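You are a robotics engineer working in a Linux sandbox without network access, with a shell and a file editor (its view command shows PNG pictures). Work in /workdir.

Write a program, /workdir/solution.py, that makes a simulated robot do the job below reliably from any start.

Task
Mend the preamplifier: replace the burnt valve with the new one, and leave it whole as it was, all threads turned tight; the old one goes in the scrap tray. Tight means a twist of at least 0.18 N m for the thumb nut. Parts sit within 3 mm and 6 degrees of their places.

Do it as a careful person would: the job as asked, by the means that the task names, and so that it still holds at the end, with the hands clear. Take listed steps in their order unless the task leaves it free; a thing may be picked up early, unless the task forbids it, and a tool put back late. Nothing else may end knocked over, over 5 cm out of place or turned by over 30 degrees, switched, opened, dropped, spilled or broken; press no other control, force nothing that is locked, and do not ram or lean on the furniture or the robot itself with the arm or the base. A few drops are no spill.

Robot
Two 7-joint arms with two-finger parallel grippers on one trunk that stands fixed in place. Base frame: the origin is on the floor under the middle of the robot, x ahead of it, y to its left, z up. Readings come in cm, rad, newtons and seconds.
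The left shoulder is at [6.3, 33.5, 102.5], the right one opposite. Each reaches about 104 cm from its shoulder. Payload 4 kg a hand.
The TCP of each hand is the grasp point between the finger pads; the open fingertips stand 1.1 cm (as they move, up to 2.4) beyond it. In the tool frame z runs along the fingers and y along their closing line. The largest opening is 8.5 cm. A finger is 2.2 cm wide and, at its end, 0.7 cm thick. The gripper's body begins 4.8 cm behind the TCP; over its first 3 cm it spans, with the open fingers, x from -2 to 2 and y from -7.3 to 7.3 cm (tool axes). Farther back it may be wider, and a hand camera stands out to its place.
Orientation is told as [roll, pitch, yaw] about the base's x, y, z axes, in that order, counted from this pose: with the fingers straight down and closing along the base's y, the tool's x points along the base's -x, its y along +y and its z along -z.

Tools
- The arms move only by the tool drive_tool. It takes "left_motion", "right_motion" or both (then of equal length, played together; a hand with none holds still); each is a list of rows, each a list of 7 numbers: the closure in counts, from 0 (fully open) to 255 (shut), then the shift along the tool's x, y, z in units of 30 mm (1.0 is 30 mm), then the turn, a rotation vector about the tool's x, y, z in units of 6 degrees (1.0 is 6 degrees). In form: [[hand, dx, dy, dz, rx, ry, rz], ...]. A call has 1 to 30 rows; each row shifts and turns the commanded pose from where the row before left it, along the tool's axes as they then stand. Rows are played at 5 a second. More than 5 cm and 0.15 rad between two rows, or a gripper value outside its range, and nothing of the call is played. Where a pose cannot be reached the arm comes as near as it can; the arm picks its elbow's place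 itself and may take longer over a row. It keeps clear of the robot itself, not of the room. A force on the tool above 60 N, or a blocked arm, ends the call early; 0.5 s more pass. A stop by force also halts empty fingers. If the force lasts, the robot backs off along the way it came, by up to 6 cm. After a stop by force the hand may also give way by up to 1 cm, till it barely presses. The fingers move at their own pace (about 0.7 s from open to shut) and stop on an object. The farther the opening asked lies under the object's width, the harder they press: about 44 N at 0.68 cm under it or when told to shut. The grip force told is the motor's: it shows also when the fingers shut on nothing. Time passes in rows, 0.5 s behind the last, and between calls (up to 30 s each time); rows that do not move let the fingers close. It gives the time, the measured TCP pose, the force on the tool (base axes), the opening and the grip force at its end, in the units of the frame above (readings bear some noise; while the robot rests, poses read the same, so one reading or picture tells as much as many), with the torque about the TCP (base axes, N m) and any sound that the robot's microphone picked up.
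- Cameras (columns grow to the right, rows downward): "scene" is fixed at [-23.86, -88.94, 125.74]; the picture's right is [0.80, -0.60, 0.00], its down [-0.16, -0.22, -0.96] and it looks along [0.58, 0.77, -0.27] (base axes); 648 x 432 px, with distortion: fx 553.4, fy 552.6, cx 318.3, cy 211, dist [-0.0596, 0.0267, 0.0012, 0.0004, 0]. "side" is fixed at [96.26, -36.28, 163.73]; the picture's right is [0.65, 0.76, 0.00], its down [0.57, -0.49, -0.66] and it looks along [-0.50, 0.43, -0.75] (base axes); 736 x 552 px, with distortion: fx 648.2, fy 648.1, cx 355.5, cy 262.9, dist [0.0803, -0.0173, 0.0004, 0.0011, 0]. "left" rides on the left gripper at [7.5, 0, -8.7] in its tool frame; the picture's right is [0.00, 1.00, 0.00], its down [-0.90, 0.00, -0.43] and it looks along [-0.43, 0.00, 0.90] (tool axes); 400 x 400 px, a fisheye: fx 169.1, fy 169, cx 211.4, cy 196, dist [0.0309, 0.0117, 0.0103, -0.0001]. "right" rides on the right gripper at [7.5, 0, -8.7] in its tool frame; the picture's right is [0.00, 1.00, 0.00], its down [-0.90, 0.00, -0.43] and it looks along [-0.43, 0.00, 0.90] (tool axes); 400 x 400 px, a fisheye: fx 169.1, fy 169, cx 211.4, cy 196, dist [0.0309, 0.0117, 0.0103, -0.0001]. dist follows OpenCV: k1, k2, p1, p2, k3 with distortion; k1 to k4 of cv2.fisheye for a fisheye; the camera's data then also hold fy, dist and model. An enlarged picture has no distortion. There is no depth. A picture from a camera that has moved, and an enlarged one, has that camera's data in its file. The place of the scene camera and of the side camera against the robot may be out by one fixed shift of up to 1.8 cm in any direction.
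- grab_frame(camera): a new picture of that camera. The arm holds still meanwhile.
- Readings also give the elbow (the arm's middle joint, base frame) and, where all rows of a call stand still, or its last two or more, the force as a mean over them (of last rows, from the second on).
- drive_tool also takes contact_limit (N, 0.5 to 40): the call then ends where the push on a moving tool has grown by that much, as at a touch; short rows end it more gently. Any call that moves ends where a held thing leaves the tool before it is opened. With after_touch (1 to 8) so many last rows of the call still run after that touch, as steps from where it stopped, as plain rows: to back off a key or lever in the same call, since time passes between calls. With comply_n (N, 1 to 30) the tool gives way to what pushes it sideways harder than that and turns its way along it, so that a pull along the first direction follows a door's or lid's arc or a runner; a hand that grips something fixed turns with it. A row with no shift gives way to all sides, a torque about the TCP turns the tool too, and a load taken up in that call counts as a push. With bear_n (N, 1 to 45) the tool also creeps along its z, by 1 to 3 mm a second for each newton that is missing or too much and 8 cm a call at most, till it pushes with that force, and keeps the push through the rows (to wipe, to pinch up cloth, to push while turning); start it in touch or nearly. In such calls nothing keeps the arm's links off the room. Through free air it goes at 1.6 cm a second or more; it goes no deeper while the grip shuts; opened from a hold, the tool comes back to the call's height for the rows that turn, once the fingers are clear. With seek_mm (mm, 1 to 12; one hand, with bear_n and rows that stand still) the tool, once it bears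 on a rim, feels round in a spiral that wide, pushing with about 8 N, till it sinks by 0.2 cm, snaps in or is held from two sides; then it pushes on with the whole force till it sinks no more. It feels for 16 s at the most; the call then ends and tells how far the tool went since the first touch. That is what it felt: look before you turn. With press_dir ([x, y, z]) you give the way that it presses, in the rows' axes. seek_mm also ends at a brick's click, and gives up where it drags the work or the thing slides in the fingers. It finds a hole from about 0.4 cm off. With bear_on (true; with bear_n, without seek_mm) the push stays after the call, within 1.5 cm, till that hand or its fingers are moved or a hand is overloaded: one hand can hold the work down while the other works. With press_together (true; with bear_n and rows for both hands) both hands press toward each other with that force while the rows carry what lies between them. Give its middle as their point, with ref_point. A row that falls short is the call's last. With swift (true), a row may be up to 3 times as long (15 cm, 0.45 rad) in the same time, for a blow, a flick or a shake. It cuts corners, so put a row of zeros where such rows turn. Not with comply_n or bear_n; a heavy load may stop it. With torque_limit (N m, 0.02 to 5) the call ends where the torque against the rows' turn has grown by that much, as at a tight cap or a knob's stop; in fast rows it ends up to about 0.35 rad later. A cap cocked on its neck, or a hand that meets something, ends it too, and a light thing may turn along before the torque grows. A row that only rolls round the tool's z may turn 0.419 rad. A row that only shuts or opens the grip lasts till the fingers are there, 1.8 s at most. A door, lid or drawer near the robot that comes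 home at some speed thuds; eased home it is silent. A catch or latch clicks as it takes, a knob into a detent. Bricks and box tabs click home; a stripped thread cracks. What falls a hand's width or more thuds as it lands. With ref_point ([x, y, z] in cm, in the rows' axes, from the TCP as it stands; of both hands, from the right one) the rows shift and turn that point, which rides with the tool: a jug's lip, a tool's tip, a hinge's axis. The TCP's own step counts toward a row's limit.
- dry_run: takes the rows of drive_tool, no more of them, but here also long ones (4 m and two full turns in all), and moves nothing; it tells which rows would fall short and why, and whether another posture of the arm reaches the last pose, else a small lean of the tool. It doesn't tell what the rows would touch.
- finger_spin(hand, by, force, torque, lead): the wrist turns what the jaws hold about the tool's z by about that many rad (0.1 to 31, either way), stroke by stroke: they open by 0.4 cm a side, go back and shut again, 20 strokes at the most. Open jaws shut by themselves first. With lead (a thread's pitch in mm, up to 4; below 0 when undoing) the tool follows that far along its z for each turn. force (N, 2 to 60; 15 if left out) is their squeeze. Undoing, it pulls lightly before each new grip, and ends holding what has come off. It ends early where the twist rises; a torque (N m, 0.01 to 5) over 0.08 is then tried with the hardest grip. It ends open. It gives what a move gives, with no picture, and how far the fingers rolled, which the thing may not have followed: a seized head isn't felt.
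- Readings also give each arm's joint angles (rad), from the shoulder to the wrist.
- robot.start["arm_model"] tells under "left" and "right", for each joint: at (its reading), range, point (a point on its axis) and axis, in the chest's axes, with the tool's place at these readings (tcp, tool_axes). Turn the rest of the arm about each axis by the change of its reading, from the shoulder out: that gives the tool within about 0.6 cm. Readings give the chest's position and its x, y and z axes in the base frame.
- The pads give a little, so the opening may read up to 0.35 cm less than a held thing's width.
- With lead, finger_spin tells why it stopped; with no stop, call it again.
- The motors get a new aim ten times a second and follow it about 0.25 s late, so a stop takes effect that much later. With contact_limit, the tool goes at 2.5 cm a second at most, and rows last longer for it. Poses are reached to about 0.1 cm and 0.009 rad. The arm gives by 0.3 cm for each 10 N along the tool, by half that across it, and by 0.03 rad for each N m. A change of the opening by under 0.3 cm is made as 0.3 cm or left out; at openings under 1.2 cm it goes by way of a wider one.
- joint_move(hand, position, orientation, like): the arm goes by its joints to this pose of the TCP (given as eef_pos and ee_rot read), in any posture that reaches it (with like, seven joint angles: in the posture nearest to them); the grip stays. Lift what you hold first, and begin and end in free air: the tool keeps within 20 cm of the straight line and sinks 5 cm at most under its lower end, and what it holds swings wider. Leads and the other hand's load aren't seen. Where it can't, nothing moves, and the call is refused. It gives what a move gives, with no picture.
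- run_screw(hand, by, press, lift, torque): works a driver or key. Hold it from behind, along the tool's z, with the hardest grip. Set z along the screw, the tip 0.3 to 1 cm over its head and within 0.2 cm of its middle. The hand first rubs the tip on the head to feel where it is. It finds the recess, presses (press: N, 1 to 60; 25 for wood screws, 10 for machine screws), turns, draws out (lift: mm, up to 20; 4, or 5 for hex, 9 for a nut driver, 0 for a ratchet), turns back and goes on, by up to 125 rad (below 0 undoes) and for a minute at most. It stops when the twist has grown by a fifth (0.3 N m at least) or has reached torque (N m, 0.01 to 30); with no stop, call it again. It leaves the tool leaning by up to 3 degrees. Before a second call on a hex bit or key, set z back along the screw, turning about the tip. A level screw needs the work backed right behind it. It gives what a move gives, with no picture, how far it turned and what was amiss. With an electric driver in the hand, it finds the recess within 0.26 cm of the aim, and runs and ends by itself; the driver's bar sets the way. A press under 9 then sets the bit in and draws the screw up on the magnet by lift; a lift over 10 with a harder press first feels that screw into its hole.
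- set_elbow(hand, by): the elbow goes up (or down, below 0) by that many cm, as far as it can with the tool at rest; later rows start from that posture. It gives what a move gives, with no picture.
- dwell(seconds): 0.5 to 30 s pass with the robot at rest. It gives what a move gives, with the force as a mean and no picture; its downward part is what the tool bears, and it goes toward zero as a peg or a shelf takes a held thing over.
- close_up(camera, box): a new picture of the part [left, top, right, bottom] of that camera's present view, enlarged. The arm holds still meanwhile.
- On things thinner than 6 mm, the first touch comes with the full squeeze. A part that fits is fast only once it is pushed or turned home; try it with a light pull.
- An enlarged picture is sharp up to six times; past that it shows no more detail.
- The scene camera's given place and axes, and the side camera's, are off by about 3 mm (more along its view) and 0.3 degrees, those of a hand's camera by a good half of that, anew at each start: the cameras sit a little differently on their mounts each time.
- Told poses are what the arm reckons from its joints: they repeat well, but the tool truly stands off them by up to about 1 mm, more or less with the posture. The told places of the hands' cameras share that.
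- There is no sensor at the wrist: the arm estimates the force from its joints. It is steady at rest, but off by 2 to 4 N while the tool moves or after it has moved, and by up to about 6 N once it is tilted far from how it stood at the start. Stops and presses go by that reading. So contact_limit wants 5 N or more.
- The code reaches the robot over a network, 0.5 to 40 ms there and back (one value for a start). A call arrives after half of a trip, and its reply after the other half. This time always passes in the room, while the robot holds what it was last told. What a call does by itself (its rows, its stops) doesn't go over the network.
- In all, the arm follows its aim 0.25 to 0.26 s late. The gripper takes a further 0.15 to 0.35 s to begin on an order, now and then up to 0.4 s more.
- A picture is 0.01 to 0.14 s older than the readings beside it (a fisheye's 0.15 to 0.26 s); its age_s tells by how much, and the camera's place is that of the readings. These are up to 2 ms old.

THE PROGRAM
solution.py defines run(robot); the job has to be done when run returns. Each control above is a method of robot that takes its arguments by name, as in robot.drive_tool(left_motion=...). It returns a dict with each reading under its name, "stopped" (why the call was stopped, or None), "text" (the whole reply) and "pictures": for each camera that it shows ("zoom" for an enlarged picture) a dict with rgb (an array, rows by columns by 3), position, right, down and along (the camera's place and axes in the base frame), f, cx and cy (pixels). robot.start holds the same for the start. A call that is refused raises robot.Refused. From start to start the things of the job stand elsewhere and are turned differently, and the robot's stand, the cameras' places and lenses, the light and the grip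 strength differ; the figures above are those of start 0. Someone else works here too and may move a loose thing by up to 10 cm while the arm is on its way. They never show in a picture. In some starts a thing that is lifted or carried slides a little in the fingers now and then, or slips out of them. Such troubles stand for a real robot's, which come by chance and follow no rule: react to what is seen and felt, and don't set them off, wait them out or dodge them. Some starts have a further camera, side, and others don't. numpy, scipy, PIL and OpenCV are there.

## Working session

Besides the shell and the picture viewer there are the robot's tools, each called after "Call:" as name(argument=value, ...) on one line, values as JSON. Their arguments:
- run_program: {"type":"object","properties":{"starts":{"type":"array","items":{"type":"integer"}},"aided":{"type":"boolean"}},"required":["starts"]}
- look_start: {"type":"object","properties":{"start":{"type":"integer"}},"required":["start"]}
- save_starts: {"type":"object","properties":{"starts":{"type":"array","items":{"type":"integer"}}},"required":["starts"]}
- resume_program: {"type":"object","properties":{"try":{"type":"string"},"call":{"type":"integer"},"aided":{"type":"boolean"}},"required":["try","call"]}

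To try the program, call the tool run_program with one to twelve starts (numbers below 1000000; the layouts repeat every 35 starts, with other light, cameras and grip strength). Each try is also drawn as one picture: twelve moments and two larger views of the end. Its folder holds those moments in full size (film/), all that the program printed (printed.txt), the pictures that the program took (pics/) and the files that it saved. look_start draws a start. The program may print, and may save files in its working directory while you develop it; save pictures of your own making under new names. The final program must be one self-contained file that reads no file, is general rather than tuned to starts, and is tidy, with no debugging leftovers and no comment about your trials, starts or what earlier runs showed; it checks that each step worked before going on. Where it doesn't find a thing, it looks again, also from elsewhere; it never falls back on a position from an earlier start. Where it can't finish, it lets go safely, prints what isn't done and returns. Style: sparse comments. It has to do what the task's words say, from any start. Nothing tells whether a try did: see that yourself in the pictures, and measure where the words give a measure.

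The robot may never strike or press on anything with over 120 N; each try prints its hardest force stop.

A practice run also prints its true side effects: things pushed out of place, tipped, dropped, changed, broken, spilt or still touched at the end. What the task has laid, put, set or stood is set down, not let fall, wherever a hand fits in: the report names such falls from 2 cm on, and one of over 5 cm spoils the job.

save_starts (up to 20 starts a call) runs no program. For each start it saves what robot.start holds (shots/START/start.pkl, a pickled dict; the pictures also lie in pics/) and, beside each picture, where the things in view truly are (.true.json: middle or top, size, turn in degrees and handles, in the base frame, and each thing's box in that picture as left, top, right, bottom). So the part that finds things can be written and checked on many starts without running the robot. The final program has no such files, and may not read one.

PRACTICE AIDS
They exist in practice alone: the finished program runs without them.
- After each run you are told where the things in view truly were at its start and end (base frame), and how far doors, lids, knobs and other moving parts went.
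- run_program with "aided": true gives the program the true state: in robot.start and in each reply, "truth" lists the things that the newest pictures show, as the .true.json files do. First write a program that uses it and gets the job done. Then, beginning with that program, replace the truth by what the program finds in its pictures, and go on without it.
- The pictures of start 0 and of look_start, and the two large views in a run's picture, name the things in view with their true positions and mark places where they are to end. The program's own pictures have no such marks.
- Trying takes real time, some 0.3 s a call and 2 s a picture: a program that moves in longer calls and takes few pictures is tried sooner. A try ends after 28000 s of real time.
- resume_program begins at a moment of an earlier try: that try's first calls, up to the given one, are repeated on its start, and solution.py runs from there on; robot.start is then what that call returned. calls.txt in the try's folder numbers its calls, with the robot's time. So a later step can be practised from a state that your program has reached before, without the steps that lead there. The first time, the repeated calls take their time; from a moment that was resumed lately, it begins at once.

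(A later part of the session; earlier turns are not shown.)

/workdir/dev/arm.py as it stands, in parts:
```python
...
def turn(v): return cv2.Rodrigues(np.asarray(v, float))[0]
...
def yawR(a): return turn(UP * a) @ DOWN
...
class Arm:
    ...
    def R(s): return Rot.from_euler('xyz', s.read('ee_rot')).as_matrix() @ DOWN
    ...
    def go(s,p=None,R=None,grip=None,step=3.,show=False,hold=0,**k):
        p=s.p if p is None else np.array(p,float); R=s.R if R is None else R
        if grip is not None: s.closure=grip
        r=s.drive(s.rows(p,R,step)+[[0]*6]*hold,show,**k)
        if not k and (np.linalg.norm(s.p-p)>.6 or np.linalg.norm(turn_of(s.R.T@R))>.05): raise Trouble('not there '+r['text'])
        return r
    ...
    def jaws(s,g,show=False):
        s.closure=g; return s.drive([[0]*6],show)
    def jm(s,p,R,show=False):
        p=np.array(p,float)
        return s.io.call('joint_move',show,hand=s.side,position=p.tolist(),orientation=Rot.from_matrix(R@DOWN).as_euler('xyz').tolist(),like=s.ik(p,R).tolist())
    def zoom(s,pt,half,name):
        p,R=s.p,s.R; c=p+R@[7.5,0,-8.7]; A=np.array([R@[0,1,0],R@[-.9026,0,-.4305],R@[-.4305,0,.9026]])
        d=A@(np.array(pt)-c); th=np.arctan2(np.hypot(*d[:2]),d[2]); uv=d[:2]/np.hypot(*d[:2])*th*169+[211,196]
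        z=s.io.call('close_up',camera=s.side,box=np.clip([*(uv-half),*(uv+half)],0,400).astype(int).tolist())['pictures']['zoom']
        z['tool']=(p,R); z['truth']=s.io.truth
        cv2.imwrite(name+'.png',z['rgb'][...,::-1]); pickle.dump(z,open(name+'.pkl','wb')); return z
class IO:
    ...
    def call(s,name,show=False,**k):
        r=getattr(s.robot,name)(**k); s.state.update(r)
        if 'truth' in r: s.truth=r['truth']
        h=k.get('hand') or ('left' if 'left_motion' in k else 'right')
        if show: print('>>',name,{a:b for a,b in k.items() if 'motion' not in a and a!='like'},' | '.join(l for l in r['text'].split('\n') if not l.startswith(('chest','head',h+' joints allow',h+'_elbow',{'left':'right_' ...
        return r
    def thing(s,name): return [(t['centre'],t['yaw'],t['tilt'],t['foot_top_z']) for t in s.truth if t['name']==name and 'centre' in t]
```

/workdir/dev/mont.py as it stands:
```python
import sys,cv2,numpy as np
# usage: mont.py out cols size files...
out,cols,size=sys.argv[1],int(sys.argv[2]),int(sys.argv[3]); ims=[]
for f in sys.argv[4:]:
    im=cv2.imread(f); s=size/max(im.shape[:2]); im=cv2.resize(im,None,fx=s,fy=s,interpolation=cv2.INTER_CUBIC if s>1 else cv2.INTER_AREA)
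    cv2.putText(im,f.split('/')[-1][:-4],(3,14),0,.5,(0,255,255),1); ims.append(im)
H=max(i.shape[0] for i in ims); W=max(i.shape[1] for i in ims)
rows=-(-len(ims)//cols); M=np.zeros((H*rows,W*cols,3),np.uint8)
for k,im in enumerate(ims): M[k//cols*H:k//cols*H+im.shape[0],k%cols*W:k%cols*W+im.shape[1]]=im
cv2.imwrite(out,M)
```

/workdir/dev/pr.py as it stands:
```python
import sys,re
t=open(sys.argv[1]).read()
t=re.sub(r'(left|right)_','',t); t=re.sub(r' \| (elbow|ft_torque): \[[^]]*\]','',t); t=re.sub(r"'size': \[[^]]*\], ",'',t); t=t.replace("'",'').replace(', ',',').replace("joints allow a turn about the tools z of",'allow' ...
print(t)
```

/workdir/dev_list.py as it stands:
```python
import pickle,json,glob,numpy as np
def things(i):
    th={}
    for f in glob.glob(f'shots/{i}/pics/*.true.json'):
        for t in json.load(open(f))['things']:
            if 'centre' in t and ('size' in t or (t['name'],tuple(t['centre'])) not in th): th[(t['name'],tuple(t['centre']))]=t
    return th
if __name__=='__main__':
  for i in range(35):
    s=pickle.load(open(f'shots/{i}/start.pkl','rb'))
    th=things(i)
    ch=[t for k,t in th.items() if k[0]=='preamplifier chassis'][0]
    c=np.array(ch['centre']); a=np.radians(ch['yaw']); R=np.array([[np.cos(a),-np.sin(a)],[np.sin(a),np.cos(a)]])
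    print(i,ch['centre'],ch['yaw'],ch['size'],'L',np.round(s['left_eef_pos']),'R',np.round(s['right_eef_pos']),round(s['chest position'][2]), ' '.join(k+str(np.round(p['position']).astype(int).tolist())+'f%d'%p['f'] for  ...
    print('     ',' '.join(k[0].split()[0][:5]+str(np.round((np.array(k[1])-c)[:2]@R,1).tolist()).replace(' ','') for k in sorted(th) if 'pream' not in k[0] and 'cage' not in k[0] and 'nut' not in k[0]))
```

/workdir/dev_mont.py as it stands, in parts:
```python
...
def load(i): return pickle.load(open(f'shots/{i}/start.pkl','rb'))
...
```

View /workdir/v/m.png

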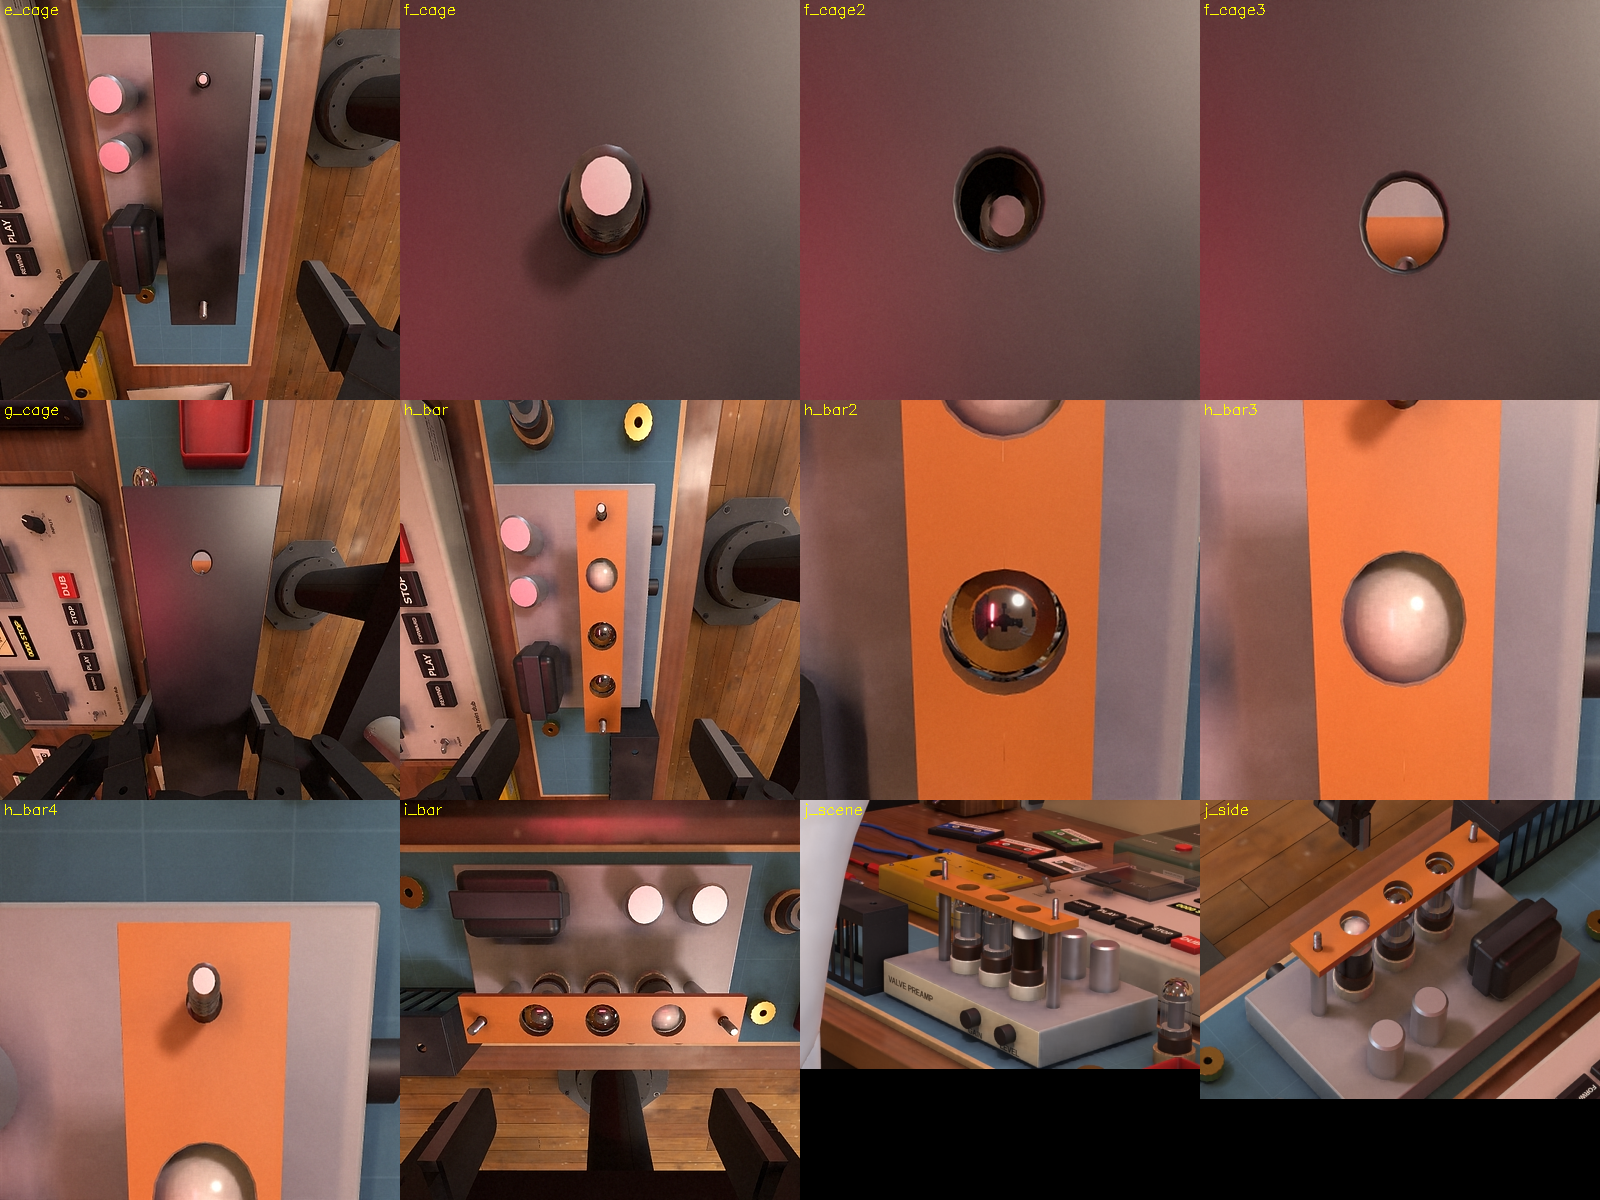

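```bash
cd /workdir; cat > dev/e1.py <<'E'
def fz(io,cam,pt,half,name):
    P=pickle.load(open('/workdir/shots/0/start.pkl','rb'))['pictures'][cam] if 0 else CAMS[cam]
    d=np.array([P['right'],P['down'],P['along']])@(np.array(pt)-P['position']); uv=d[:2]/d[2]*P['f']+[P['cx'],P['cy']]
    z=io.call('close_up',camera=cam,box=np.array([*(uv-half),*(uv+half)]).clip(0,None).astype(int).tolist())['pictures']['zoom']
    cv2.imwrite(name+'.png',z['rgb'][...,::-1]); pickle.dump(z,open(name+'.pkl','wb'))
def run(robot):
    global CAMS
    io=IO(robot); a=Arm(io,'left'); Y=yawR(np.pi/2)
    CAMS={c:io.call('grab_frame',camera=c)['pictures'][c] for c in('scene','side')}
    a.go([54.9,4.6,97],Y,grip=100)
    a.go([54.9,4.6,91.0],Y,show=True)
    a.jaws(255,show=True)
    a.zoom([54.9,-3.6,89.4],35,'a_bar'); fz(io,'scene',[54.9,4.6,95],55,'a_scene')
    a.go([54.9,4.6,95],step=.5,show=True); print(io.thing('clamp bar'))
    a.zoom([54.9,-3.6,93.4],35,'b_bar')
    a.go([62,29,95],Y)
    a.go([62,29,82.5],Y)
    fz(io,'side',[60,25,88],90,'b_side')
    a.go([62,30,82.5],Y)
    a.go([62,34,82.5],Y)
    a.go([62,34,78.5],Y,contact_limit=5,step=.3,show=True)
    a.jaws(100); print(io.thing('clamp bar'))
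    a.go([62,34,100]); a.go([50,34,112])
    b=Arm(io,'right'); Z=yawR(-np.pi/2)
    b.jm([54.9,-2,104],Z)
    b.go([54.9,-2,96],Z,grip=80)
    b.zoom([54.9,3,86],70,'c_valves');b.zoom([54.9,0.1,87],33,'c_valves2')
    b.go([54.9,0.1,94],Z)
    b.go([54.9,0.1,87.3],Z,show=True)
    b.jaws(255,show=True)
    b.zoom([54.9,0.1,86],45,'d_grip'); fz(io,'scene',[54.9,0,90],55,'d_scene')
    for i in range(7):
        b.go(b.p+[0,0,.35],show=True,hold=3,contact_limit=40); print(io.thing('burnt valve'))
    b.go([54.9,0.1,92],Z)
    b.zoom([54.9,0.1,86],45,'e_grip'); fz(io,'scene',[54.9,0,86],25,'e_scene')
    b.go([54.9,0.1,100],Z); print(io.thing('burnt valve'))
    b.zoom([54.9,0.1,82],30,'f_socket'); fz(io,'scene',[54.9,0,96],25,'f_scene');fz(io,'side',[54.9,0,82],30,'f_side')
    b.go([54.9,-5,100],Z)
    b.zoom([54.9,0.1,82],30,'g_socket');b.zoom([54.9,0.1,82],15,'g_socket2')
E
cat dev/arm.py dev/e1.py > solution.py; tail -1 runs/009_start0/calls.txt
```

```text
79 499.4 s close_up
```

Call:
resume_program(try="runs/009_start0", call=79, aided=true)

```text
start 0: the program ran to its end; ended at 544 s after 44 calls; force stops 0; side effects: valve burnt is still touched; picture: runs/010_start0/film.png
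truly, at the start (base frame, cm): preamplifier chassis middle [56.8, 4.6, 84.1], turned -90.0 degrees; valve cage middle [54.9, 4.6, 85.4], turned -90.0 degrees; valve middle [54.9, 9.1, 85.0], turned -90.0 degrees; valve middle [54.9, 4.6, 85.0], turned -90.0 degrees; valve middle [61.3, -12.9, 80.9], turned -90.0 degrees; thumb nut middle [54.9, 12.8, 90.6], turned -90.0 degrees; thumb nut middle [54.9, -3.6, 90.6], turned -90.0 degrees; burnt valve middle [54.9, 0.1, 85.0], turned -90.0 degrees; scrap tray top [53.3, -22.6, 77.3], turned -90.0 degrees; scrap tray middle [53.3, -22.6, 78.4], turned -90.0 degrees
truly, at the end (base frame, cm): preamplifier chassis middle [56.8, 4.6, 84.1], turned -90.0 degrees; clamp bar middle [62.0, 34.0, 77.3], turned -90.0 degrees; valve cage middle [51.1, 28.1, 81.4], turned -90.0 degrees; valve middle [54.9, 9.1, 85.0], turned -90.0 degrees; valve middle [54.9, 4.6, 85.0], turned -90.0 degrees; valve middle [61.3, -12.9, 80.9], turned -90.0 degrees; thumb nut middle [62.9, 22.0, 77.7], turned 85.0 degrees; thumb nut middle [51.5, -12.4, 77.7], turned -95.0 degrees; burnt valve middle [55.0, -5.0, 97.6], turned -90.0 degrees; scrap tray top [53.3, -22.6, 77.3], turned -90.0 degrees; preamplifier service board middle [56.8, 4.6, 77.1], turned -90.0 degrees; cassette deck dub button middle [74.5, -2.5, 82.6], slid to -0.0 (shut 0.0, open 0.2); cassette deck stop button middle [74.5, 1.5, 82.6], slid to -0.0 (shut 0.0, open 0.2); cassette deck input knob middle [76.0, -9.5, 83.1], turned to 162.0 degrees (shut 0.0, open 270.0); cassette deck forward button middle [74.5, 5.5, 82.6], slid to -0.0 (shut 0.0, open 0.2); scrap tray middle [53.3, -22.6, 78.4], turned -90.0 degrees
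truly, parts that move: cassette deck rewind button slides from 0 (shut) to 2 (open) mm: -0 at the start, -0 to -0 on the way, -0 at the end; cassette deck play button slides from 0 (shut) to 2 (open) mm: -0 at the start, -0 to -0 on the way, -0 at the end; cassette deck forward button slides from 0 (shut) to 2 (open) mm: -0 at the start, -0 to -0 on the way, -0 at the end; cassette deck power switch turns from 0 (shut) to 50 (open) degrees: 0 at the start, 0 to 0 on the way, 0 at the end; cassette deck stop button slides from 0 (shut) to 2 (open) mm: -0 at the start, -0 to -0 on the way, -0 at the end; cassette deck dub button slides from 0 (shut) to 2 (open) mm: -0 at the start, -0 to -0 on the way, -0 at the end; cable tester test button slides from 0 (shut) to 2 (open) mm: -0 at the start, -0 to -0 on the way, -0 at the end; play well lid turns from 0 (shut) to 100 (open) degrees: -0 at the start, -0 to -0 on the way, -0 at the end
.04,1.199,0.028,1.129,0.958]
>> drive_tool {'contact_limit': 40} time_s: 533.3 | eef_pos: [54.92,0.09,87.27] | ee_rot: [0.002,0.005,-1.573] | force: [3.6,0.2,-5.5] | mean force: [3.62,0.35,-5.47] | ft_torque: [0.11,0.11,-0.24] | gripper_width: 2.79 | grip_force: 43.3 | joint angles: [0.571,0.81,-0.04,1.197,0.028,1.129,0.958]
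[([54.9, 0.1, 85.0], -90.0, 0, [81.1, 88.9])]
>> drive_tool {'contact_limit': 40} time_s: 534.6 | eef_pos: [54.87,0.11,87.95] | ee_rot: [0.0,0.005,-1.573] | force: [0.8,-1.5,-1.8] | mean force: [1.3,-1.22,-2.25] | ft_torque: [0.15,0.14,-0.2] | gripper_width: 2.79 | grip_force: 44.0 | joint angles: [0.569,0.805,-0.042,1.187,0.028,1.148,0.958] | heard: pop
[([54.9, 0.1, 85.6], -90.0, 0, [81.7, 89.5])]
>> drive_tool {'contact_limit': 40} time_s: 536.0 | eef_pos: [54.85,0.09,88.32] | ee_rot: [0.0,0.005,-1.573] | force: [1.8,-0.5,-2.1] | mean force: [1.7,-0.45,-2.04] | ft_torque: [0.0,0.32,-0.19] | gripper_width: 2.79 | grip_force: 43.6 | joint angles: [0.571,0.799,-0.042,1.183,0.028,1.155,0.958]
[([54.9, 0.1, 86.0], -90.0, 0, [82.1, 89.9])]
>> drive_tool {'contact_limit': 40} time_s: 537.3 | eef_pos: [54.87,0.09,88.67] | ee_rot: [0.0,0.005,-1.573] | force: [1.0,-0.2,-1.2] | mean force: [1.05,-0.22,-1.31] | ft_torque: [0.12,0.07,-0.15] | gripper_width: 2.79 | grip_force: 43.7 | joint angles: [0.569,0.796,-0.042,1.18,0.028,1.164,0.958]
[([54.9, 0.1, 86.3], -90.0, 0, [82.4, 90.2])]
>> drive_tool {'contact_limit': 40} time_s: 538.6 | eef_pos: [54.87,0.09,89.01] | ee_rot: [0.0,0.005,-1.573] | force: [0.3,-0.3,-1.3] | mean force: [0.29,-0.37,-1.21] | ft_torque: [-0.05,0.02,-0.29] | gripper_width: 2.79 | grip_force: 43.2 | joint angles: [0.569,0.792,-0.044,1.175,0.028,1.173,0.958]
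[([54.9, 0.1, 86.7], -90.0, 0, [82.8, 90.6])]
>> drive_tool {'contact_limit': 40} time_s: 539.9 | eef_pos: [54.86,0.1,89.35] | ee_rot: [0.0,0.005,-1.573] | force: [0.9,-0.9,-0.8] | mean force: [0.75,-1.15,-0.72] | ft_torque: [0.0,0.1,-0.15] | gripper_width: 2.79 | grip_force: 43.8 | joint angles: [0.569,0.789,-0.044,1.169,0.028,1.182,0.958]
[([54.9, 0.1, 87.0], -90.0, 0, [83.1, 90.9])]
>> drive_tool {'contact_limit': 40} time_s: 541.2 | eef_pos: [54.85,0.09,89.73] | ee_rot: [0.0,0.005,-1.573] | force: [1.7,-0.1,-2.1] | mean force: [1.4,-0.15,-2.07] | ft_torque: [0.01,0.35,-0.16] | gripper_width: 2.79 | grip_force: 43.6 | joint angles: [0.569,0.785,-0.044,1.164,0.028,1.19,0.958]
[([54.9, 0.1, 87.4], -90.0, 0, [83.5, 91.3])]
[([54.9, 0.2, 97.7], -90.0, 0, [93.8, 101.6])]
```

```bash
cd /workdir; head -9 runs/010_start0/printed.txt | cut -c1-210 ; python3 dev/mont.py v/m.png 4 440 runs/010_start0/{a_scene,b_bar,b_side,c_valves,c_valves2,d_grip,d_scene,e_scene,f_socket,f_scene,f_side,g_socket}.png
```

```text
>> drive_tool {} time_s: 503.4 | eef_pos: [54.87,4.6,91.05] | ee_rot: [0.005,0.002,1.574] | force: [-0.7,0.9,-0.4] | ft_torque: [-0.12,-0.02,0.04] | gripper_width: 5.24 | grip_force: 0.1 | joint angles: [0.377,
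>> drive_tool {} time_s: 505.0 | eef_pos: [54.85,4.63,91.02] | ee_rot: [0.005,0.0,1.574] | force: [-1.4,0.3,-0.9] | mean force: [-1.28,0.29,-0.81] | ft_torque: [-0.04,-0.18,0.04] | gripper_width: 3.41 | grip_fo
>> drive_tool {} time_s: 507.2 | eef_pos: [54.81,4.62,95.03] | ee_rot: [0.005,0.0,1.574] | force: [-1.7,-1.0,-0.2] | ft_torque: [0.0,-0.12,-0.27] | gripper_width: 3.41 | grip_force: 43.7 | joint angles: [0.379,
[([54.8, 4.6, 93.0], -90.0, 0, [92.6, 93.4])]
>> drive_tool {'contact_limit': 5} time_s: 516.1 | eef_pos: [62.0,33.99,79.33] | ee_rot: [-0.002,-0.003,1.571] | force: [-1.0,0.3,-0.9] | ft_torque: [0.01,-0.06,0.12] | gripper_width: 3.41 | grip_force: 43.1 | 
[([62.0, 34.0, 77.3], -90.0, 0, [76.9, 77.7])]
>> drive_tool {} time_s: 530.6 | eef_pos: [54.9,0.17,87.29] | ee_rot: [0.0,0.005,-1.573] | force: [1.5,-1.4,0.1] | ft_torque: [-0.01,0.29,-0.26] | gripper_width: 5.89 | grip_force: 0.0 | joint angles: [0.571,0.
>> drive_tool {} time_s: 531.9 | eef_pos: [54.92,0.09,87.27] | ee_rot: [0.002,0.005,-1.573] | force: [3.2,-0.2,-0.8] | mean force: [2.18,-0.67,-0.82] | ft_torque: [0.04,0.17,-0.23] | gripper_width: 2.79 | grip_
>> drive_tool {'contact_limit': 40} time_s: 533.3 | eef_pos: [54.92,0.09,87.27] | ee_rot: [0.002,0.005,-1.573] | force: [3.6,0.2,-5.5] | mean force: [3.62,0.35,-5.47] | ft_torque: [0.11,0.11,-0.24] | gripper_wi
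```

View /workdir/v/m.png

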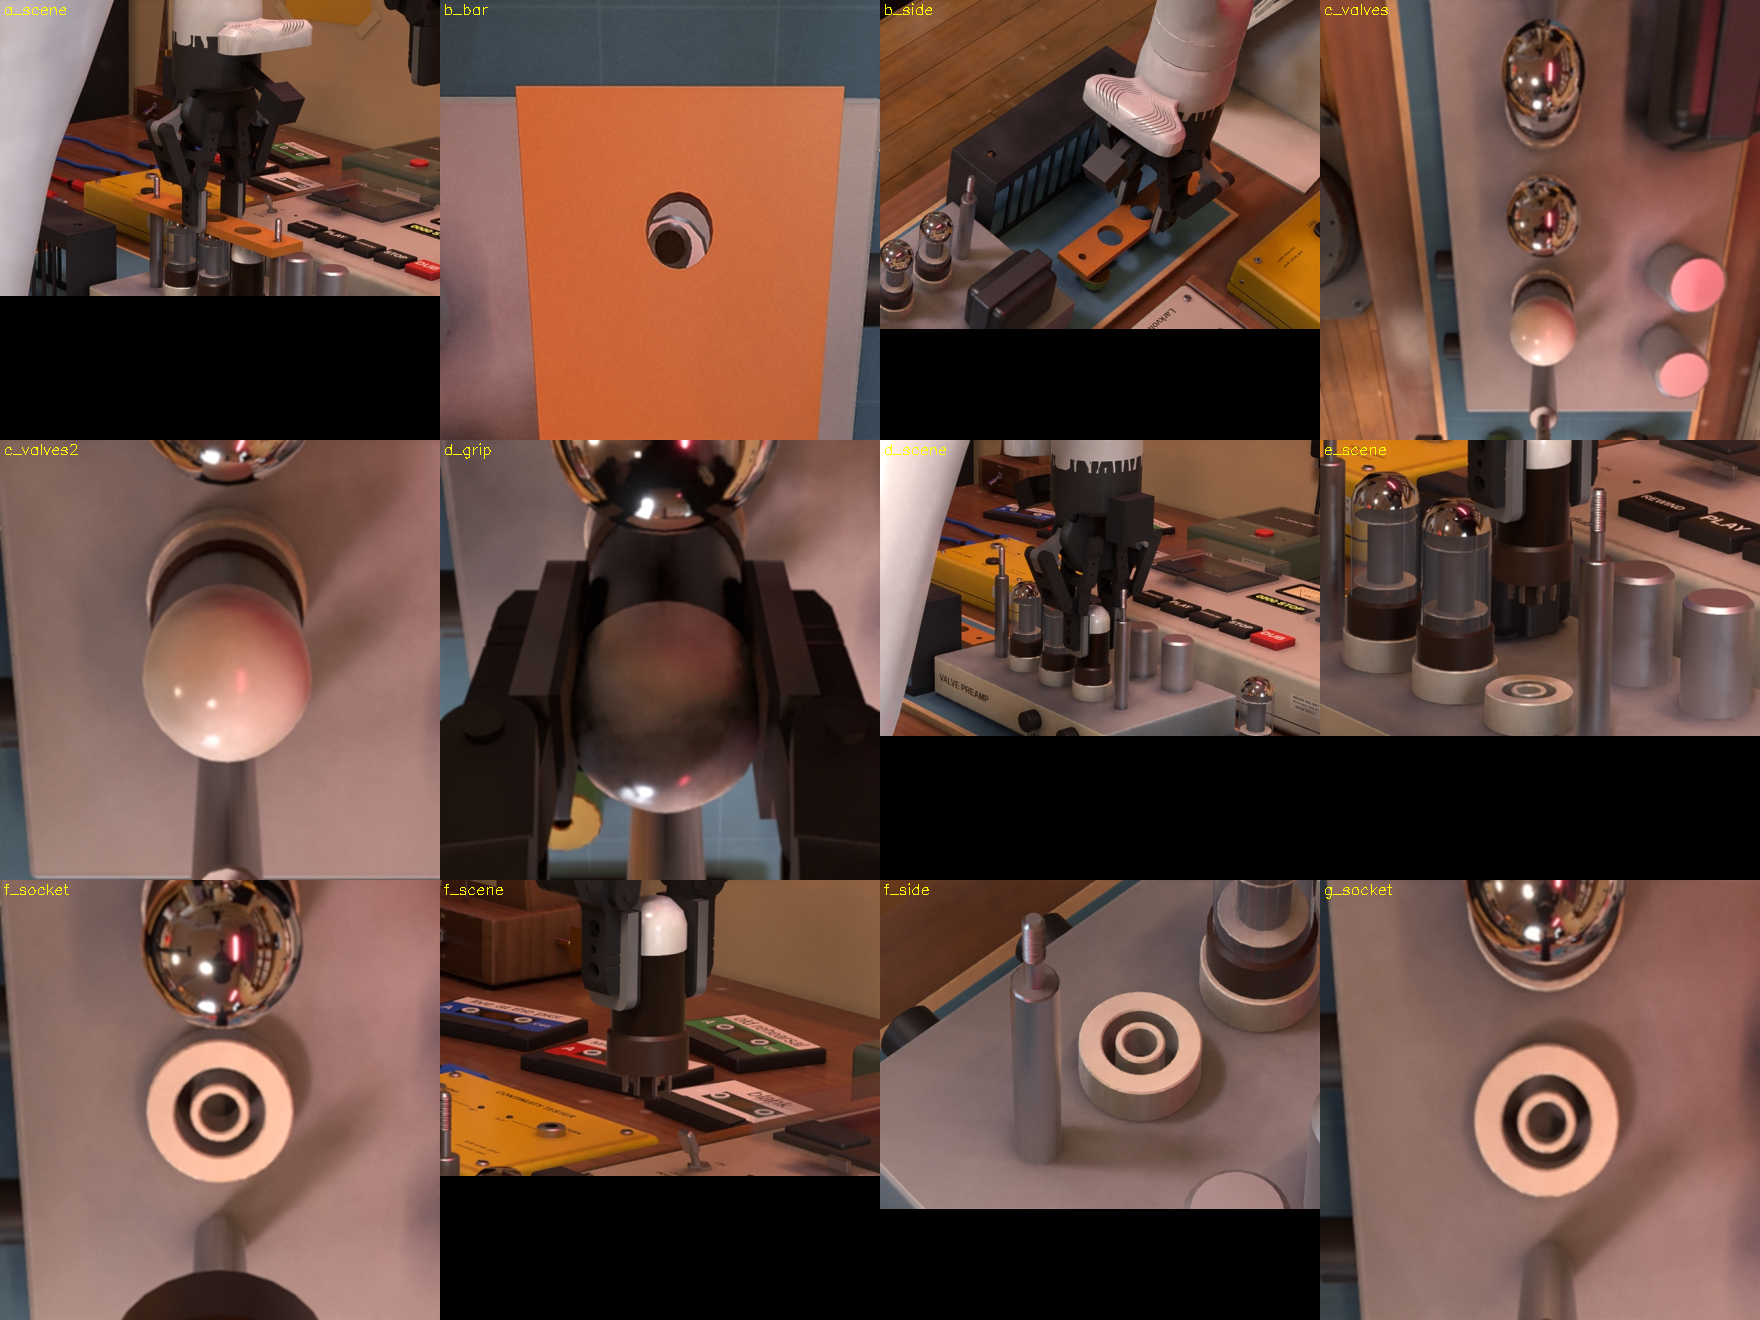

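Call:
save_starts(starts=[35,53,49,88,1003,2013,500018])

```text
shots/35: start.pkl, pics/000_scene.true.json, pics/000_right.true.json, pics/000_left.true.json, pics/000_side.true.json
shots/53: start.pkl, pics/000_scene.true.json, pics/000_right.true.json, pics/000_left.true.json, pics/000_side.true.json
shots/49: start.pkl, pics/000_scene.true.json, pics/000_right.true.json, pics/000_left.true.json, pics/000_side.true.json
shots/88: start.pkl, pics/000_scene.true.json, pics/000_right.true.json, pics/000_left.true.json, pics/000_side.true.json
shots/1003: start.pkl, pics/000_scene.true.json, pics/000_right.true.json, pics/000_left.true.json, pics/000_side.true.json
shots/2013: start.pkl, pics/000_scene.true.json, pics/000_right.true.json, pics/000_left.true.json, pics/000_side.true.json
shots/500018: start.pkl, pics/000_scene.true.json, pics/000_right.true.json, pics/000_left.true.json, pics/000_side.true.json
```

```bash
cd /workdir
cat > dev/t2.py <<'E'
import sys; sys.path.insert(0,'.')
from dev_list import things
import numpy as np
for i in list(range(35))+[35,53,49,88,1003,2013,500018]:
    th=things(i); ch=[t for k,t in th.items() if k[0]=='preamplifier chassis'][0]
    c=np.array(ch['centre']); a=np.radians(ch['yaw']); R=np.array([[np.cos(a),-np.sin(a)],[np.sin(a),np.cos(a)]])
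    out=''
    for n,(u,v,z) in dict(nutL=(-8.2,-1.9,96),nutR=(8.2,-1.9,96),cageUp=(0,-1.9,100.5),park=(-23,-5,100.5),parkB=(-23,5,95),sock=(4.5,-1.9,99),new=(17.5,4.5,83.2),newUp=(17.5,4.5,90),tray=(27,-3.5,90)).items():
        p=np.r_[c[:2]+R@[u,v],z+30.95]
        out+=' %s %.0f/%.0f'%(n,*[np.linalg.norm(p-[6.3,s*33.5,102.5]) for s in(1,-1)])
    print(i,i%35,c[:2],ch['yaw'],out)
E
python3 dev/t2.py
```

```text
0 0 [56.8  4.6] -90.0  nutL 58/71 nutR 66/62 cageUp 64/68 park 54/81 parkB 61/86 sock 65/65 new 73/60 newUp 74/62 tray 75/52
1 1 [61.4 -1.4] -91.0  nutL 64/71 nutR 73/63 cageUp 70/69 park 59/80 parkB 66/85 sock 72/66 new 80/62 newUp 81/64 tray 82/55
2 2 [61.9 13.9] -92.0  nutL 60/81 nutR 65/71 cageUp 64/77 park 59/92 parkB 66/96 sock 65/74 new 71/68 newUp 73/69 tray 72/58
3 3 [ 57.  -46.5] -135.0  nutL 95/61 nutR 98/53 cageUp 97/58 park 92/70 parkB 100/74 sock 98/56 new 105/52 newUp 106/54 tray 103/45
4 4 [57.   8.6] -92.0  nutL 57/74 nutR 64/64 cageUp 62/71 park 55/85 parkB 61/89 sock 63/67 new 70/61 newUp 72/63 tray 72/52
5 5 [66.2 11.1] -88.0  nutL 64/82 nutR 70/73 cageUp 69/79 park 61/91 parkB 68/96 sock 70/76 new 77/71 newUp 78/73 tray 78/63
6 6 [67.4  9.1] -92.0  nutL 66/82 nutR 72/73 cageUp 70/79 park 64/92 parkB 71/96 sock 71/75 new 78/71 newUp 80/72 tray 79/62
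7 7 [55.7 16.2] -88.0  nutL 54/79 nutR 59/68 cageUp 58/75 park 53/89 parkB 59/93 sock 59/71 new 66/64 newUp 67/66 tray 67/55
8 8 [62.6  1.2] -91.0  nutL 64/74 nutR 72/65 cageUp 70/71 park 60/83 parkB 67/88 sock 71/68 new 79/64 newUp 81/66 tray 81/56
9 9 [61.   3.4] -88.0  nutL 62/73 nutR 70/65 cageUp 67/71 park 57/82 parkB 64/87 sock 69/68 new 77/64 newUp 79/66 tray 80/56
10 10 [47.   8.6] -88.0  nutL 49/68 nutR 57/57 cageUp 54/64 park 45/79 parkB 51/83 sock 56/61 new 63/53 newUp 65/55 tray 67/45
11 11 [61.6  3. ] -93.0  nutL 63/74 nutR 70/65 cageUp 68/71 park 60/84 parkB 66/89 sock 69/68 new 77/63 newUp 78/64 tray 78/55
12 12 [63.3 -5.3] -91.0  nutL 68/71 nutR 76/63 cageUp 73/68 park 62/79 parkB 69/84 sock 75/66 new 84/63 newUp 85/65 tray 86/56
13 13 [51.  50.1] -44.0  nutL 49/99 nutR 56/94 cageUp 54/97 park 48/103 parkB 53/110 sock 55/96 new 62/97 newUp 64/98 tray 65/90
14 14 [67.1 -3.6] -89.0  nutL 70/74 nutR 78/67 cageUp 75/72 park 64/82 parkB 71/87 sock 77/70 new 86/68 newUp 87/69 tray 88/61
15 15 [ 46.8 -46.6] -134.0  nutL 89/51 nutR 94/45 cageUp 93/50 park 85/61 parkB 93/64 sock 94/48 new 102/44 newUp 103/47 tray 101/40
16 16 [50.2 57.6] -47.0  nutL 53/106 nutR 57/100 cageUp 56/103 park 53/111 parkB 59/118 sock 57/102 new 62/101 newUp 64/102 tray 63/93
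17 17 [61.9 14.2] -92.0  nutL 60/82 nutR 65/71 cageUp 64/77 park 59/92 parkB 66/96 sock 65/74 new 71/68 newUp 72/69 tray 71/58
18 18 [70.2 15.1] -91.0  nutL 68/88 nutR 72/78 cageUp 71/84 park 66/97 parkB 73/102 sock 71/81 new 78/76 newUp 79/77 tray 77/66
19 19 [66.3 14.7] -92.0  nutL 64/85 nutR 68/74 cageUp 68/81 park 63/95 parkB 70/100 sock 68/78 new 74/72 newUp 76/73 tray 74/62
20 20 [61.2  8.1] -92.0  nutL 61/77 nutR 67/67 cageUp 65/73 park 58/87 parkB 65/92 sock 67/70 new 74/65 newUp 75/66 tray 75/56
21 21 [55.9  2.4] -94.0  nutL 59/70 nutR 66/60 cageUp 64/66 park 55/80 parkB 61/84 sock 65/63 new 73/57 newUp 74/59 tray 75/49
22 22 [67.  -4.5] -92.0  nutL 71/74 nutR 78/67 cageUp 76/72 park 65/82 parkB 72/88 sock 77/69 new 86/67 newUp 87/68 tray 88/59
23 23 [57.3  7. ] -89.0  nutL 58/73 nutR 65/64 cageUp 63/70 park 54/83 parkB 60/88 sock 64/67 new 72/62 newUp 73/63 tray 74/53
24 24 [56.2 12.6] -93.0  nutL 56/77 nutR 61/66 cageUp 60/73 park 54/88 parkB 61/92 sock 61/69 new 67/62 newUp 68/63 tray 68/52
25 25 [41.2 53.5] -44.0  nutL 44/99 nutR 48/92 cageUp 48/96 park 46/105 parkB 51/111 sock 48/94 new 53/94 newUp 55/95 tray 55/86
26 26 [62.3 -1.8] -90.0  nutL 65/72 nutR 74/64 cageUp 71/69 park 60/80 parkB 66/85 sock 73/66 new 81/63 newUp 82/65 tray 84/56
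27 27 [54.5 45.9] -45.0  nutL 51/97 nutR 58/93 cageUp 56/96 park 48/101 parkB 53/108 sock 58/94 new 65/96 newUp 66/97 tray 68/89
28 28 [56.5  5.7] -89.0  nutL 57/72 nutR 65/62 cageUp 63/69 park 54/82 parkB 60/86 sock 64/66 new 72/60 newUp 74/62 tray 75/52
29 29 [66.2 -0.9] -88.0  nutL 68/75 nutR 76/68 cageUp 73/73 park 62/83 parkB 69/88 sock 75/70 new 84/68 newUp 85/69 tray 86/60
30 30 [61.3  4.2] -93.0  nutL 62/75 nutR 69/65 cageUp 67/71 park 59/85 parkB 66/89 sock 68/68 new 76/63 newUp 77/65 tray 77/54
31 31 [60.7  1.5] -91.0  nutL 63/72 nutR 70/64 cageUp 68/69 park 58/82 parkB 65/86 sock 70/67 new 78/62 newUp 79/64 tray 80/54
32 32 [42.2 11. ] -90.0  nutL 44/67 nutR 52/55 cageUp 50/63 park 42/80 parkB 47/82 sock 51/59 new 58/50 newUp 60/52 tray 62/41
33 33 [61.2 -5. ] -89.0  nutL 66/69 nutR 75/62 cageUp 72/67 park 59/77 parkB 66/82 sock 74/64 new 83/62 newUp 84/63 tray 86/55
34 34 [66.6  3.3] -87.0  nutL 67/77 nutR 74/70 cageUp 72/75 park 62/85 parkB 69/91 sock 74/72 new 82/70 newUp 83/71 tray 84/62
35 0 [56.8  4.6] -90.0  nutL 58/71 nutR 66/62 cageUp 64/68 park 54/81 parkB 61/86 sock 65/65 new 73/60 newUp 74/62 tray 75/52
53 18 [70.2 15.1] -91.0  nutL 68/88 nutR 72/78 cageUp 71/84 park 66/97 parkB 73/102 sock 71/81 new 78/76 newUp 79/77 tray 77/66
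49 14 [67.1 -3.6] -89.0  nutL 70/74 nutR 78/67 cageUp 75/72 park 64/82 parkB 71/87 sock 77/70 new 86/68 newUp 87/69 tray 88/61
88 18 [70.2 15.1] -91.0  nutL 68/88 nutR 72/78 cageUp 71/84 park 66/97 parkB 73/102 sock 71/81 new 78/76 newUp 79/77 tray 77/66
1003 23 [57.3  7. ] -89.0  nutL 58/73 nutR 65/64 cageUp 63/70 park 54/83 parkB 60/88 sock 64/67 new 72/62 newUp 73/63 tray 74/53
2013 18 [70.2 15.1] -91.0  nutL 68/88 nutR 72/78 cageUp 71/84 park 66/97 parkB 73/102 sock 71/81 new 78/76 newUp 79/77 tray 77/66
500018 8 [62.6  1.2] -91.0  nutL 64/74 nutR 72/65 cageUp 70/71 park 60/83 parkB 67/88 sock 71/68 new 79/64 newUp 81/66 tray 81/56
```

```bash
cd /workdir; cat >> dev/arm.py <<'E'
def hand_axes(heading, lean=0.):
    c,s=np.cos(heading),np.sin(heading)
    return np.array([[c,s,0],[s,-c,0],[0,0,-1.]]).T @ turn([0,lean,0])
def fz(io,cam,pt,half,name):
    if not hasattr(io,'cams'): io.cams={c:io.call('grab_frame',camera=c)['pictures'][c] for c in('scene','side')}
    P=io.cams[cam]
    d=np.array([P['right'],P['down'],P['along']])@(np.array(pt)-P['position']); uv=d[:2]/d[2]*P['f']+[P['cx'],P['cy']]
    z=io.call('close_up',camera=cam,box=np.array([*(uv-half),*(uv+half)]).clip(0,[P['rgb'].shape[1],P['rgb'].shape[0]]*2).astype(int).tolist())['pictures']['zoom']
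    z['truth']=io.truth; z['state']={k:v for k,v in io.state.items() if 'eef' in k or 'ee_rot' in k}
    cv2.imwrite(name+'.png',z['rgb'][...,::-1]); pickle.dump(z,open(name+'.pkl','wb'))
E
cat > dev/e1.py <<'E'
def run(robot):
    io=IO(robot); b=Arm(io,'right'); b.closure=255; H=np.pi/2; Z=hand_axes(H)
    b.go([54.9,-22,96],Z)
    L=hand_axes(H,np.radians(52))
    tip=np.array([53.3,-19.8,77.3])
    b.go(tip-6.2*L[:,2]+[0,0,8],L,show=True)
    b.go(tip-6.2*L[:,2]+[0,0,2],L)
    b.go(tip-6.2*L[:,2]+[0,0,-.3],L,contact_limit=5,step=.3,show=True); print(io.thing('burnt valve'))
    fz(io,'scene',b.p+[0,-3,3],70,'a_tray'); print(io.thing('burnt valve'))
    b.jaws(115,show=True); io.call('dwell',True,seconds=1)
    b.go(b.p-6*L[:,2]+[0,0,3],show=True); fz(io,'side',[53.3,-22.6,78],60,'b_tray'); print(io.thing('burnt valve'))
    nv=np.array([61.3,-12.9,77.0])
    b.go(nv+[0,0,14],Z,grip=80)
    b.zoom(nv+[0,0,4],40,'c_new')
    b.go(nv+[0,0,6.2],Z,show=True)
    b.jaws(255,show=True); b.zoom(nv+[0,0,5],48,'d_new')
    for i in range(3):
        b.go(b.p+[0,0,.5],show=True,hold=3,contact_limit=40); print(io.thing('valve')[-1])
    b.go(nv+[0,0,19]); b.zoom(b.p-[0,0,1.2],48,'e_new')
    so=np.array([54.9,0.1,87.3])
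    b.go(so+[0,0,12],Z)
    b.go(so+[0,0,2.5],Z); b.zoom(b.p-[0,0,1.2],48,'f_new'); fz(io,'scene',so-[0,0,3],22,'f_scene')
    for d in ([.3,0],[.2,0],[0,.2],[.1,0]):
        b.go(so+[*d,2.0],Z);b.go(so+[*d,1.6],Z)
        b.go(so+[*d,-.3],Z,contact_limit=6,step=.15,show=True); print(d,io.thing('valve')[-1])
        b.go(b.p+[0,0,1.5])
E
cat dev/arm.py dev/e1.py > solution.py; tail -1 runs/010_start0/calls.txt
```

```text
123 544.4 s close_up
```

Call:
resume_program(try="runs/010_start0", call=123, aided=true)

```text
start 0: the program ran to its end; ended at 590 s after 41 calls; force stops 0; side effects: valve v2 is still touched; picture: runs/012_start0/film.png
truly, at the start (base frame, cm): preamplifier chassis middle [56.8, 4.6, 84.1], turned -90.0 degrees; valve cage middle [54.9, 4.6, 85.4], turned -90.0 degrees; valve middle [54.9, 9.1, 85.0], turned -90.0 degrees; valve middle [54.9, 4.6, 85.0], turned -90.0 degrees; valve middle [61.3, -12.9, 80.9], turned -90.0 degrees; thumb nut middle [54.9, 12.8, 90.6], turned -90.0 degrees; thumb nut middle [54.9, -3.6, 90.6], turned -90.0 degrees; burnt valve middle [54.9, 0.1, 85.0], turned -90.0 degrees; scrap tray top [53.3, -22.6, 77.3], turned -90.0 degrees; scrap tray middle [53.3, -22.6, 78.4], turned -90.0 degrees
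truly, at the end (base frame, cm): preamplifier chassis middle [56.8, 4.6, 84.1], turned -90.0 degrees; clamp bar middle [62.0, 34.0, 77.3], turned -90.0 degrees; valve cage middle [51.1, 28.1, 81.4], turned -90.0 degrees; valve middle [54.9, 9.1, 85.0], turned -90.0 degrees; valve middle [54.9, 4.6, 85.0], turned -90.0 degrees; valve middle [55.0, 0.0, 86.2], turned -90.0 degrees; thumb nut middle [63.0, 22.0, 77.7], turned 85.0 degrees; thumb nut middle [51.5, -12.4, 77.7], turned -95.0 degrees; burnt valve middle [53.6, -23.3, 78.8], turned 165.0 degrees; scrap tray top [53.3, -22.6, 77.3], turned -90.0 degrees; preamplifier service board middle [56.8, 4.6, 77.1], turned -90.0 degrees; cassette deck stop button middle [74.5, 1.5, 82.6], slid to -0.0 (shut 0.0, open 0.2); cassette deck dub button middle [74.5, -2.5, 82.6], slid to -0.0 (shut 0.0, open 0.2); cassette deck forward button middle [74.5, 5.5, 82.6], slid to -0.0 (shut 0.0, open 0.2); cassette deck play button middle [74.5, 9.5, 82.6], slid to -0.0 (shut 0.0, open 0.2); cassette deck input knob middle [76.0, -9.5, 83.1], turned to 162.0 degrees (shut 0.0, open 270.0)
truly, parts that move: cassette deck forward button slides from 0 (shut) to 2 (open) mm: -0 at the start, -0 to -0 on the way, -0 at the end; cassette deck stop button slides from 0 (shut) to 2 (open) mm: -0 at the start, -0 to -0 on the way, -0 at the end; cassette deck play button slides from 0 (shut) to 2 (open) mm: -0 at the start, -0 to -0 on the way, -0 at the end; cassette deck dub button slides from 0 (shut) to 2 (open) mm: -0 at the start, -0 to -0 on the way, -0 at the end; cassette deck rewind button slides from 0 (shut) to 2 (open) mm: -0 at the start, -0 to -0 on the way, -0 at the end; cassette deck power switch turns from 0 (shut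) to 50 (open) degrees: 0 at the start, 0 to 0 on the way, 0 at the end; cable tester test button slides from 0 (shut) to 2 (open) mm: -0 at the start, -0 to -0 on the way, -0 at the end; play well lid turns from 0 (shut) to 100 (open) degrees: -0 at the start, -0 to -0 on the way, -0 at the end
4,0.72,-1.89] | ft_torque: [-0.21,0.08,-0.08] | gripper_width: 2.79 | grip_force: 43.5 | joint angles: [0.372,0.85,0.047,1.236,-0.042,1.061,1.257]
([61.3, -12.9, 81.4], -90.0, 0, [77.5, 85.3])
>> drive_tool {'contact_limit': 40} time_s: 563.9 | eef_pos: [61.28,-12.83,84.25] | ee_rot: [-0.005,-0.002,-1.565] | force: [1.0,-0.2,-1.7] | mean force: [1.02,-0.28,-1.7] | ft_torque: [-0.01,0.13,-0.19] | gripper_width: 2.79 | grip_force: 43.6 | joint angles: [0.372,0.845,0.047,1.23,-0.04,1.073,1.257]
([61.3, -12.9, 81.9], -90.0, 0, [78.0, 85.8])
>> drive_tool {'contact_limit': 40} time_s: 565.2 | eef_pos: [61.31,-12.75,84.77] | ee_rot: [-0.005,-0.002,-1.565] | force: [1.2,-2.5,-1.6] | mean force: [1.28,-2.27,-1.47] | ft_torque: [0.15,0.19,-0.26] | gripper_width: 2.79 | grip_force: 43.8 | joint angles: [0.372,0.84,0.047,1.222,-0.04,1.086,1.255]
([61.3, -12.8, 82.4], -90.0, 0, [78.5, 86.3])
>> drive_tool {'contact_limit': 6} time_s: 573.1 | eef_pos: [55.22,0.09,88.51] | ee_rot: [-0.002,-0.002,-1.564] | force: [0.0,-2.3,1.0] | ft_torque: [0.25,0.03,-0.16] | gripper_width: 2.79 | grip_force: 43.8 | joint angles: [0.604,0.806,0.031,1.161,-0.024,1.178,1.004] | stopped in row 7 (right hand): the force on the tool changed by as much as was asked; the commanded pose now lies on the row's line,as far along as the tool got
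[0.3, 0] ([55.3, 0.0, 86.2], -90.0, 0, [82.3, 90.1])
>> drive_tool {'contact_limit': 6} time_s: 578.5 | eef_pos: [54.96,0.12,87.4] | ee_rot: [-0.003,0.002,-1.573] | force: [-1.1,2.1,-0.5] | ft_torque: [-0.47,0.28,-0.06] | gripper_width: 2.79 | grip_force: 44.1 | joint angles: [0.604,0.813,0.024,1.185,-0.023,1.145,0.993] | stopped in row 13 (right hand): the force on the tool changed by as much as was asked; the commanded pose now lies on the row's line,as far along as the tool got
[0.2, 0] ([55.0, 0.1, 85.1], -90.0, 0, [81.2, 89.0])
>> drive_tool {'contact_limit': 6} time_s: 583.8 | eef_pos: [54.9,0.22,87.38] | ee_rot: [0.002,-0.002,-1.572] | force: [0.3,-1.8,4.8] | ft_torque: [-0.03,0.35,-0.27] | gripper_width: 2.79 | grip_force: 43.8 | joint angles: [0.606,0.812,0.023,1.189,-0.016,1.141,0.986]
[0, 0.2] ([54.9, 0.2, 85.1], -90.0, 0, [81.2, 89.0])
>> drive_tool {'contact_limit': 6} time_s: 589.1 | eef_pos: [54.94,0.14,87.38] | ee_rot: [0.0,0.0,-1.572] | force: [-1.2,-1.2,3.9] | ft_torque: [0.05,0.32,-0.16] | gripper_width: 2.79 | grip_force: 43.6 | joint angles: [0.6,0.812,0.016,1.187,-0.012,1.141,0.984]
[0.1, 0] ([55.0, 0.1, 85.1], -90.0, 0, [81.2, 89.0])
```

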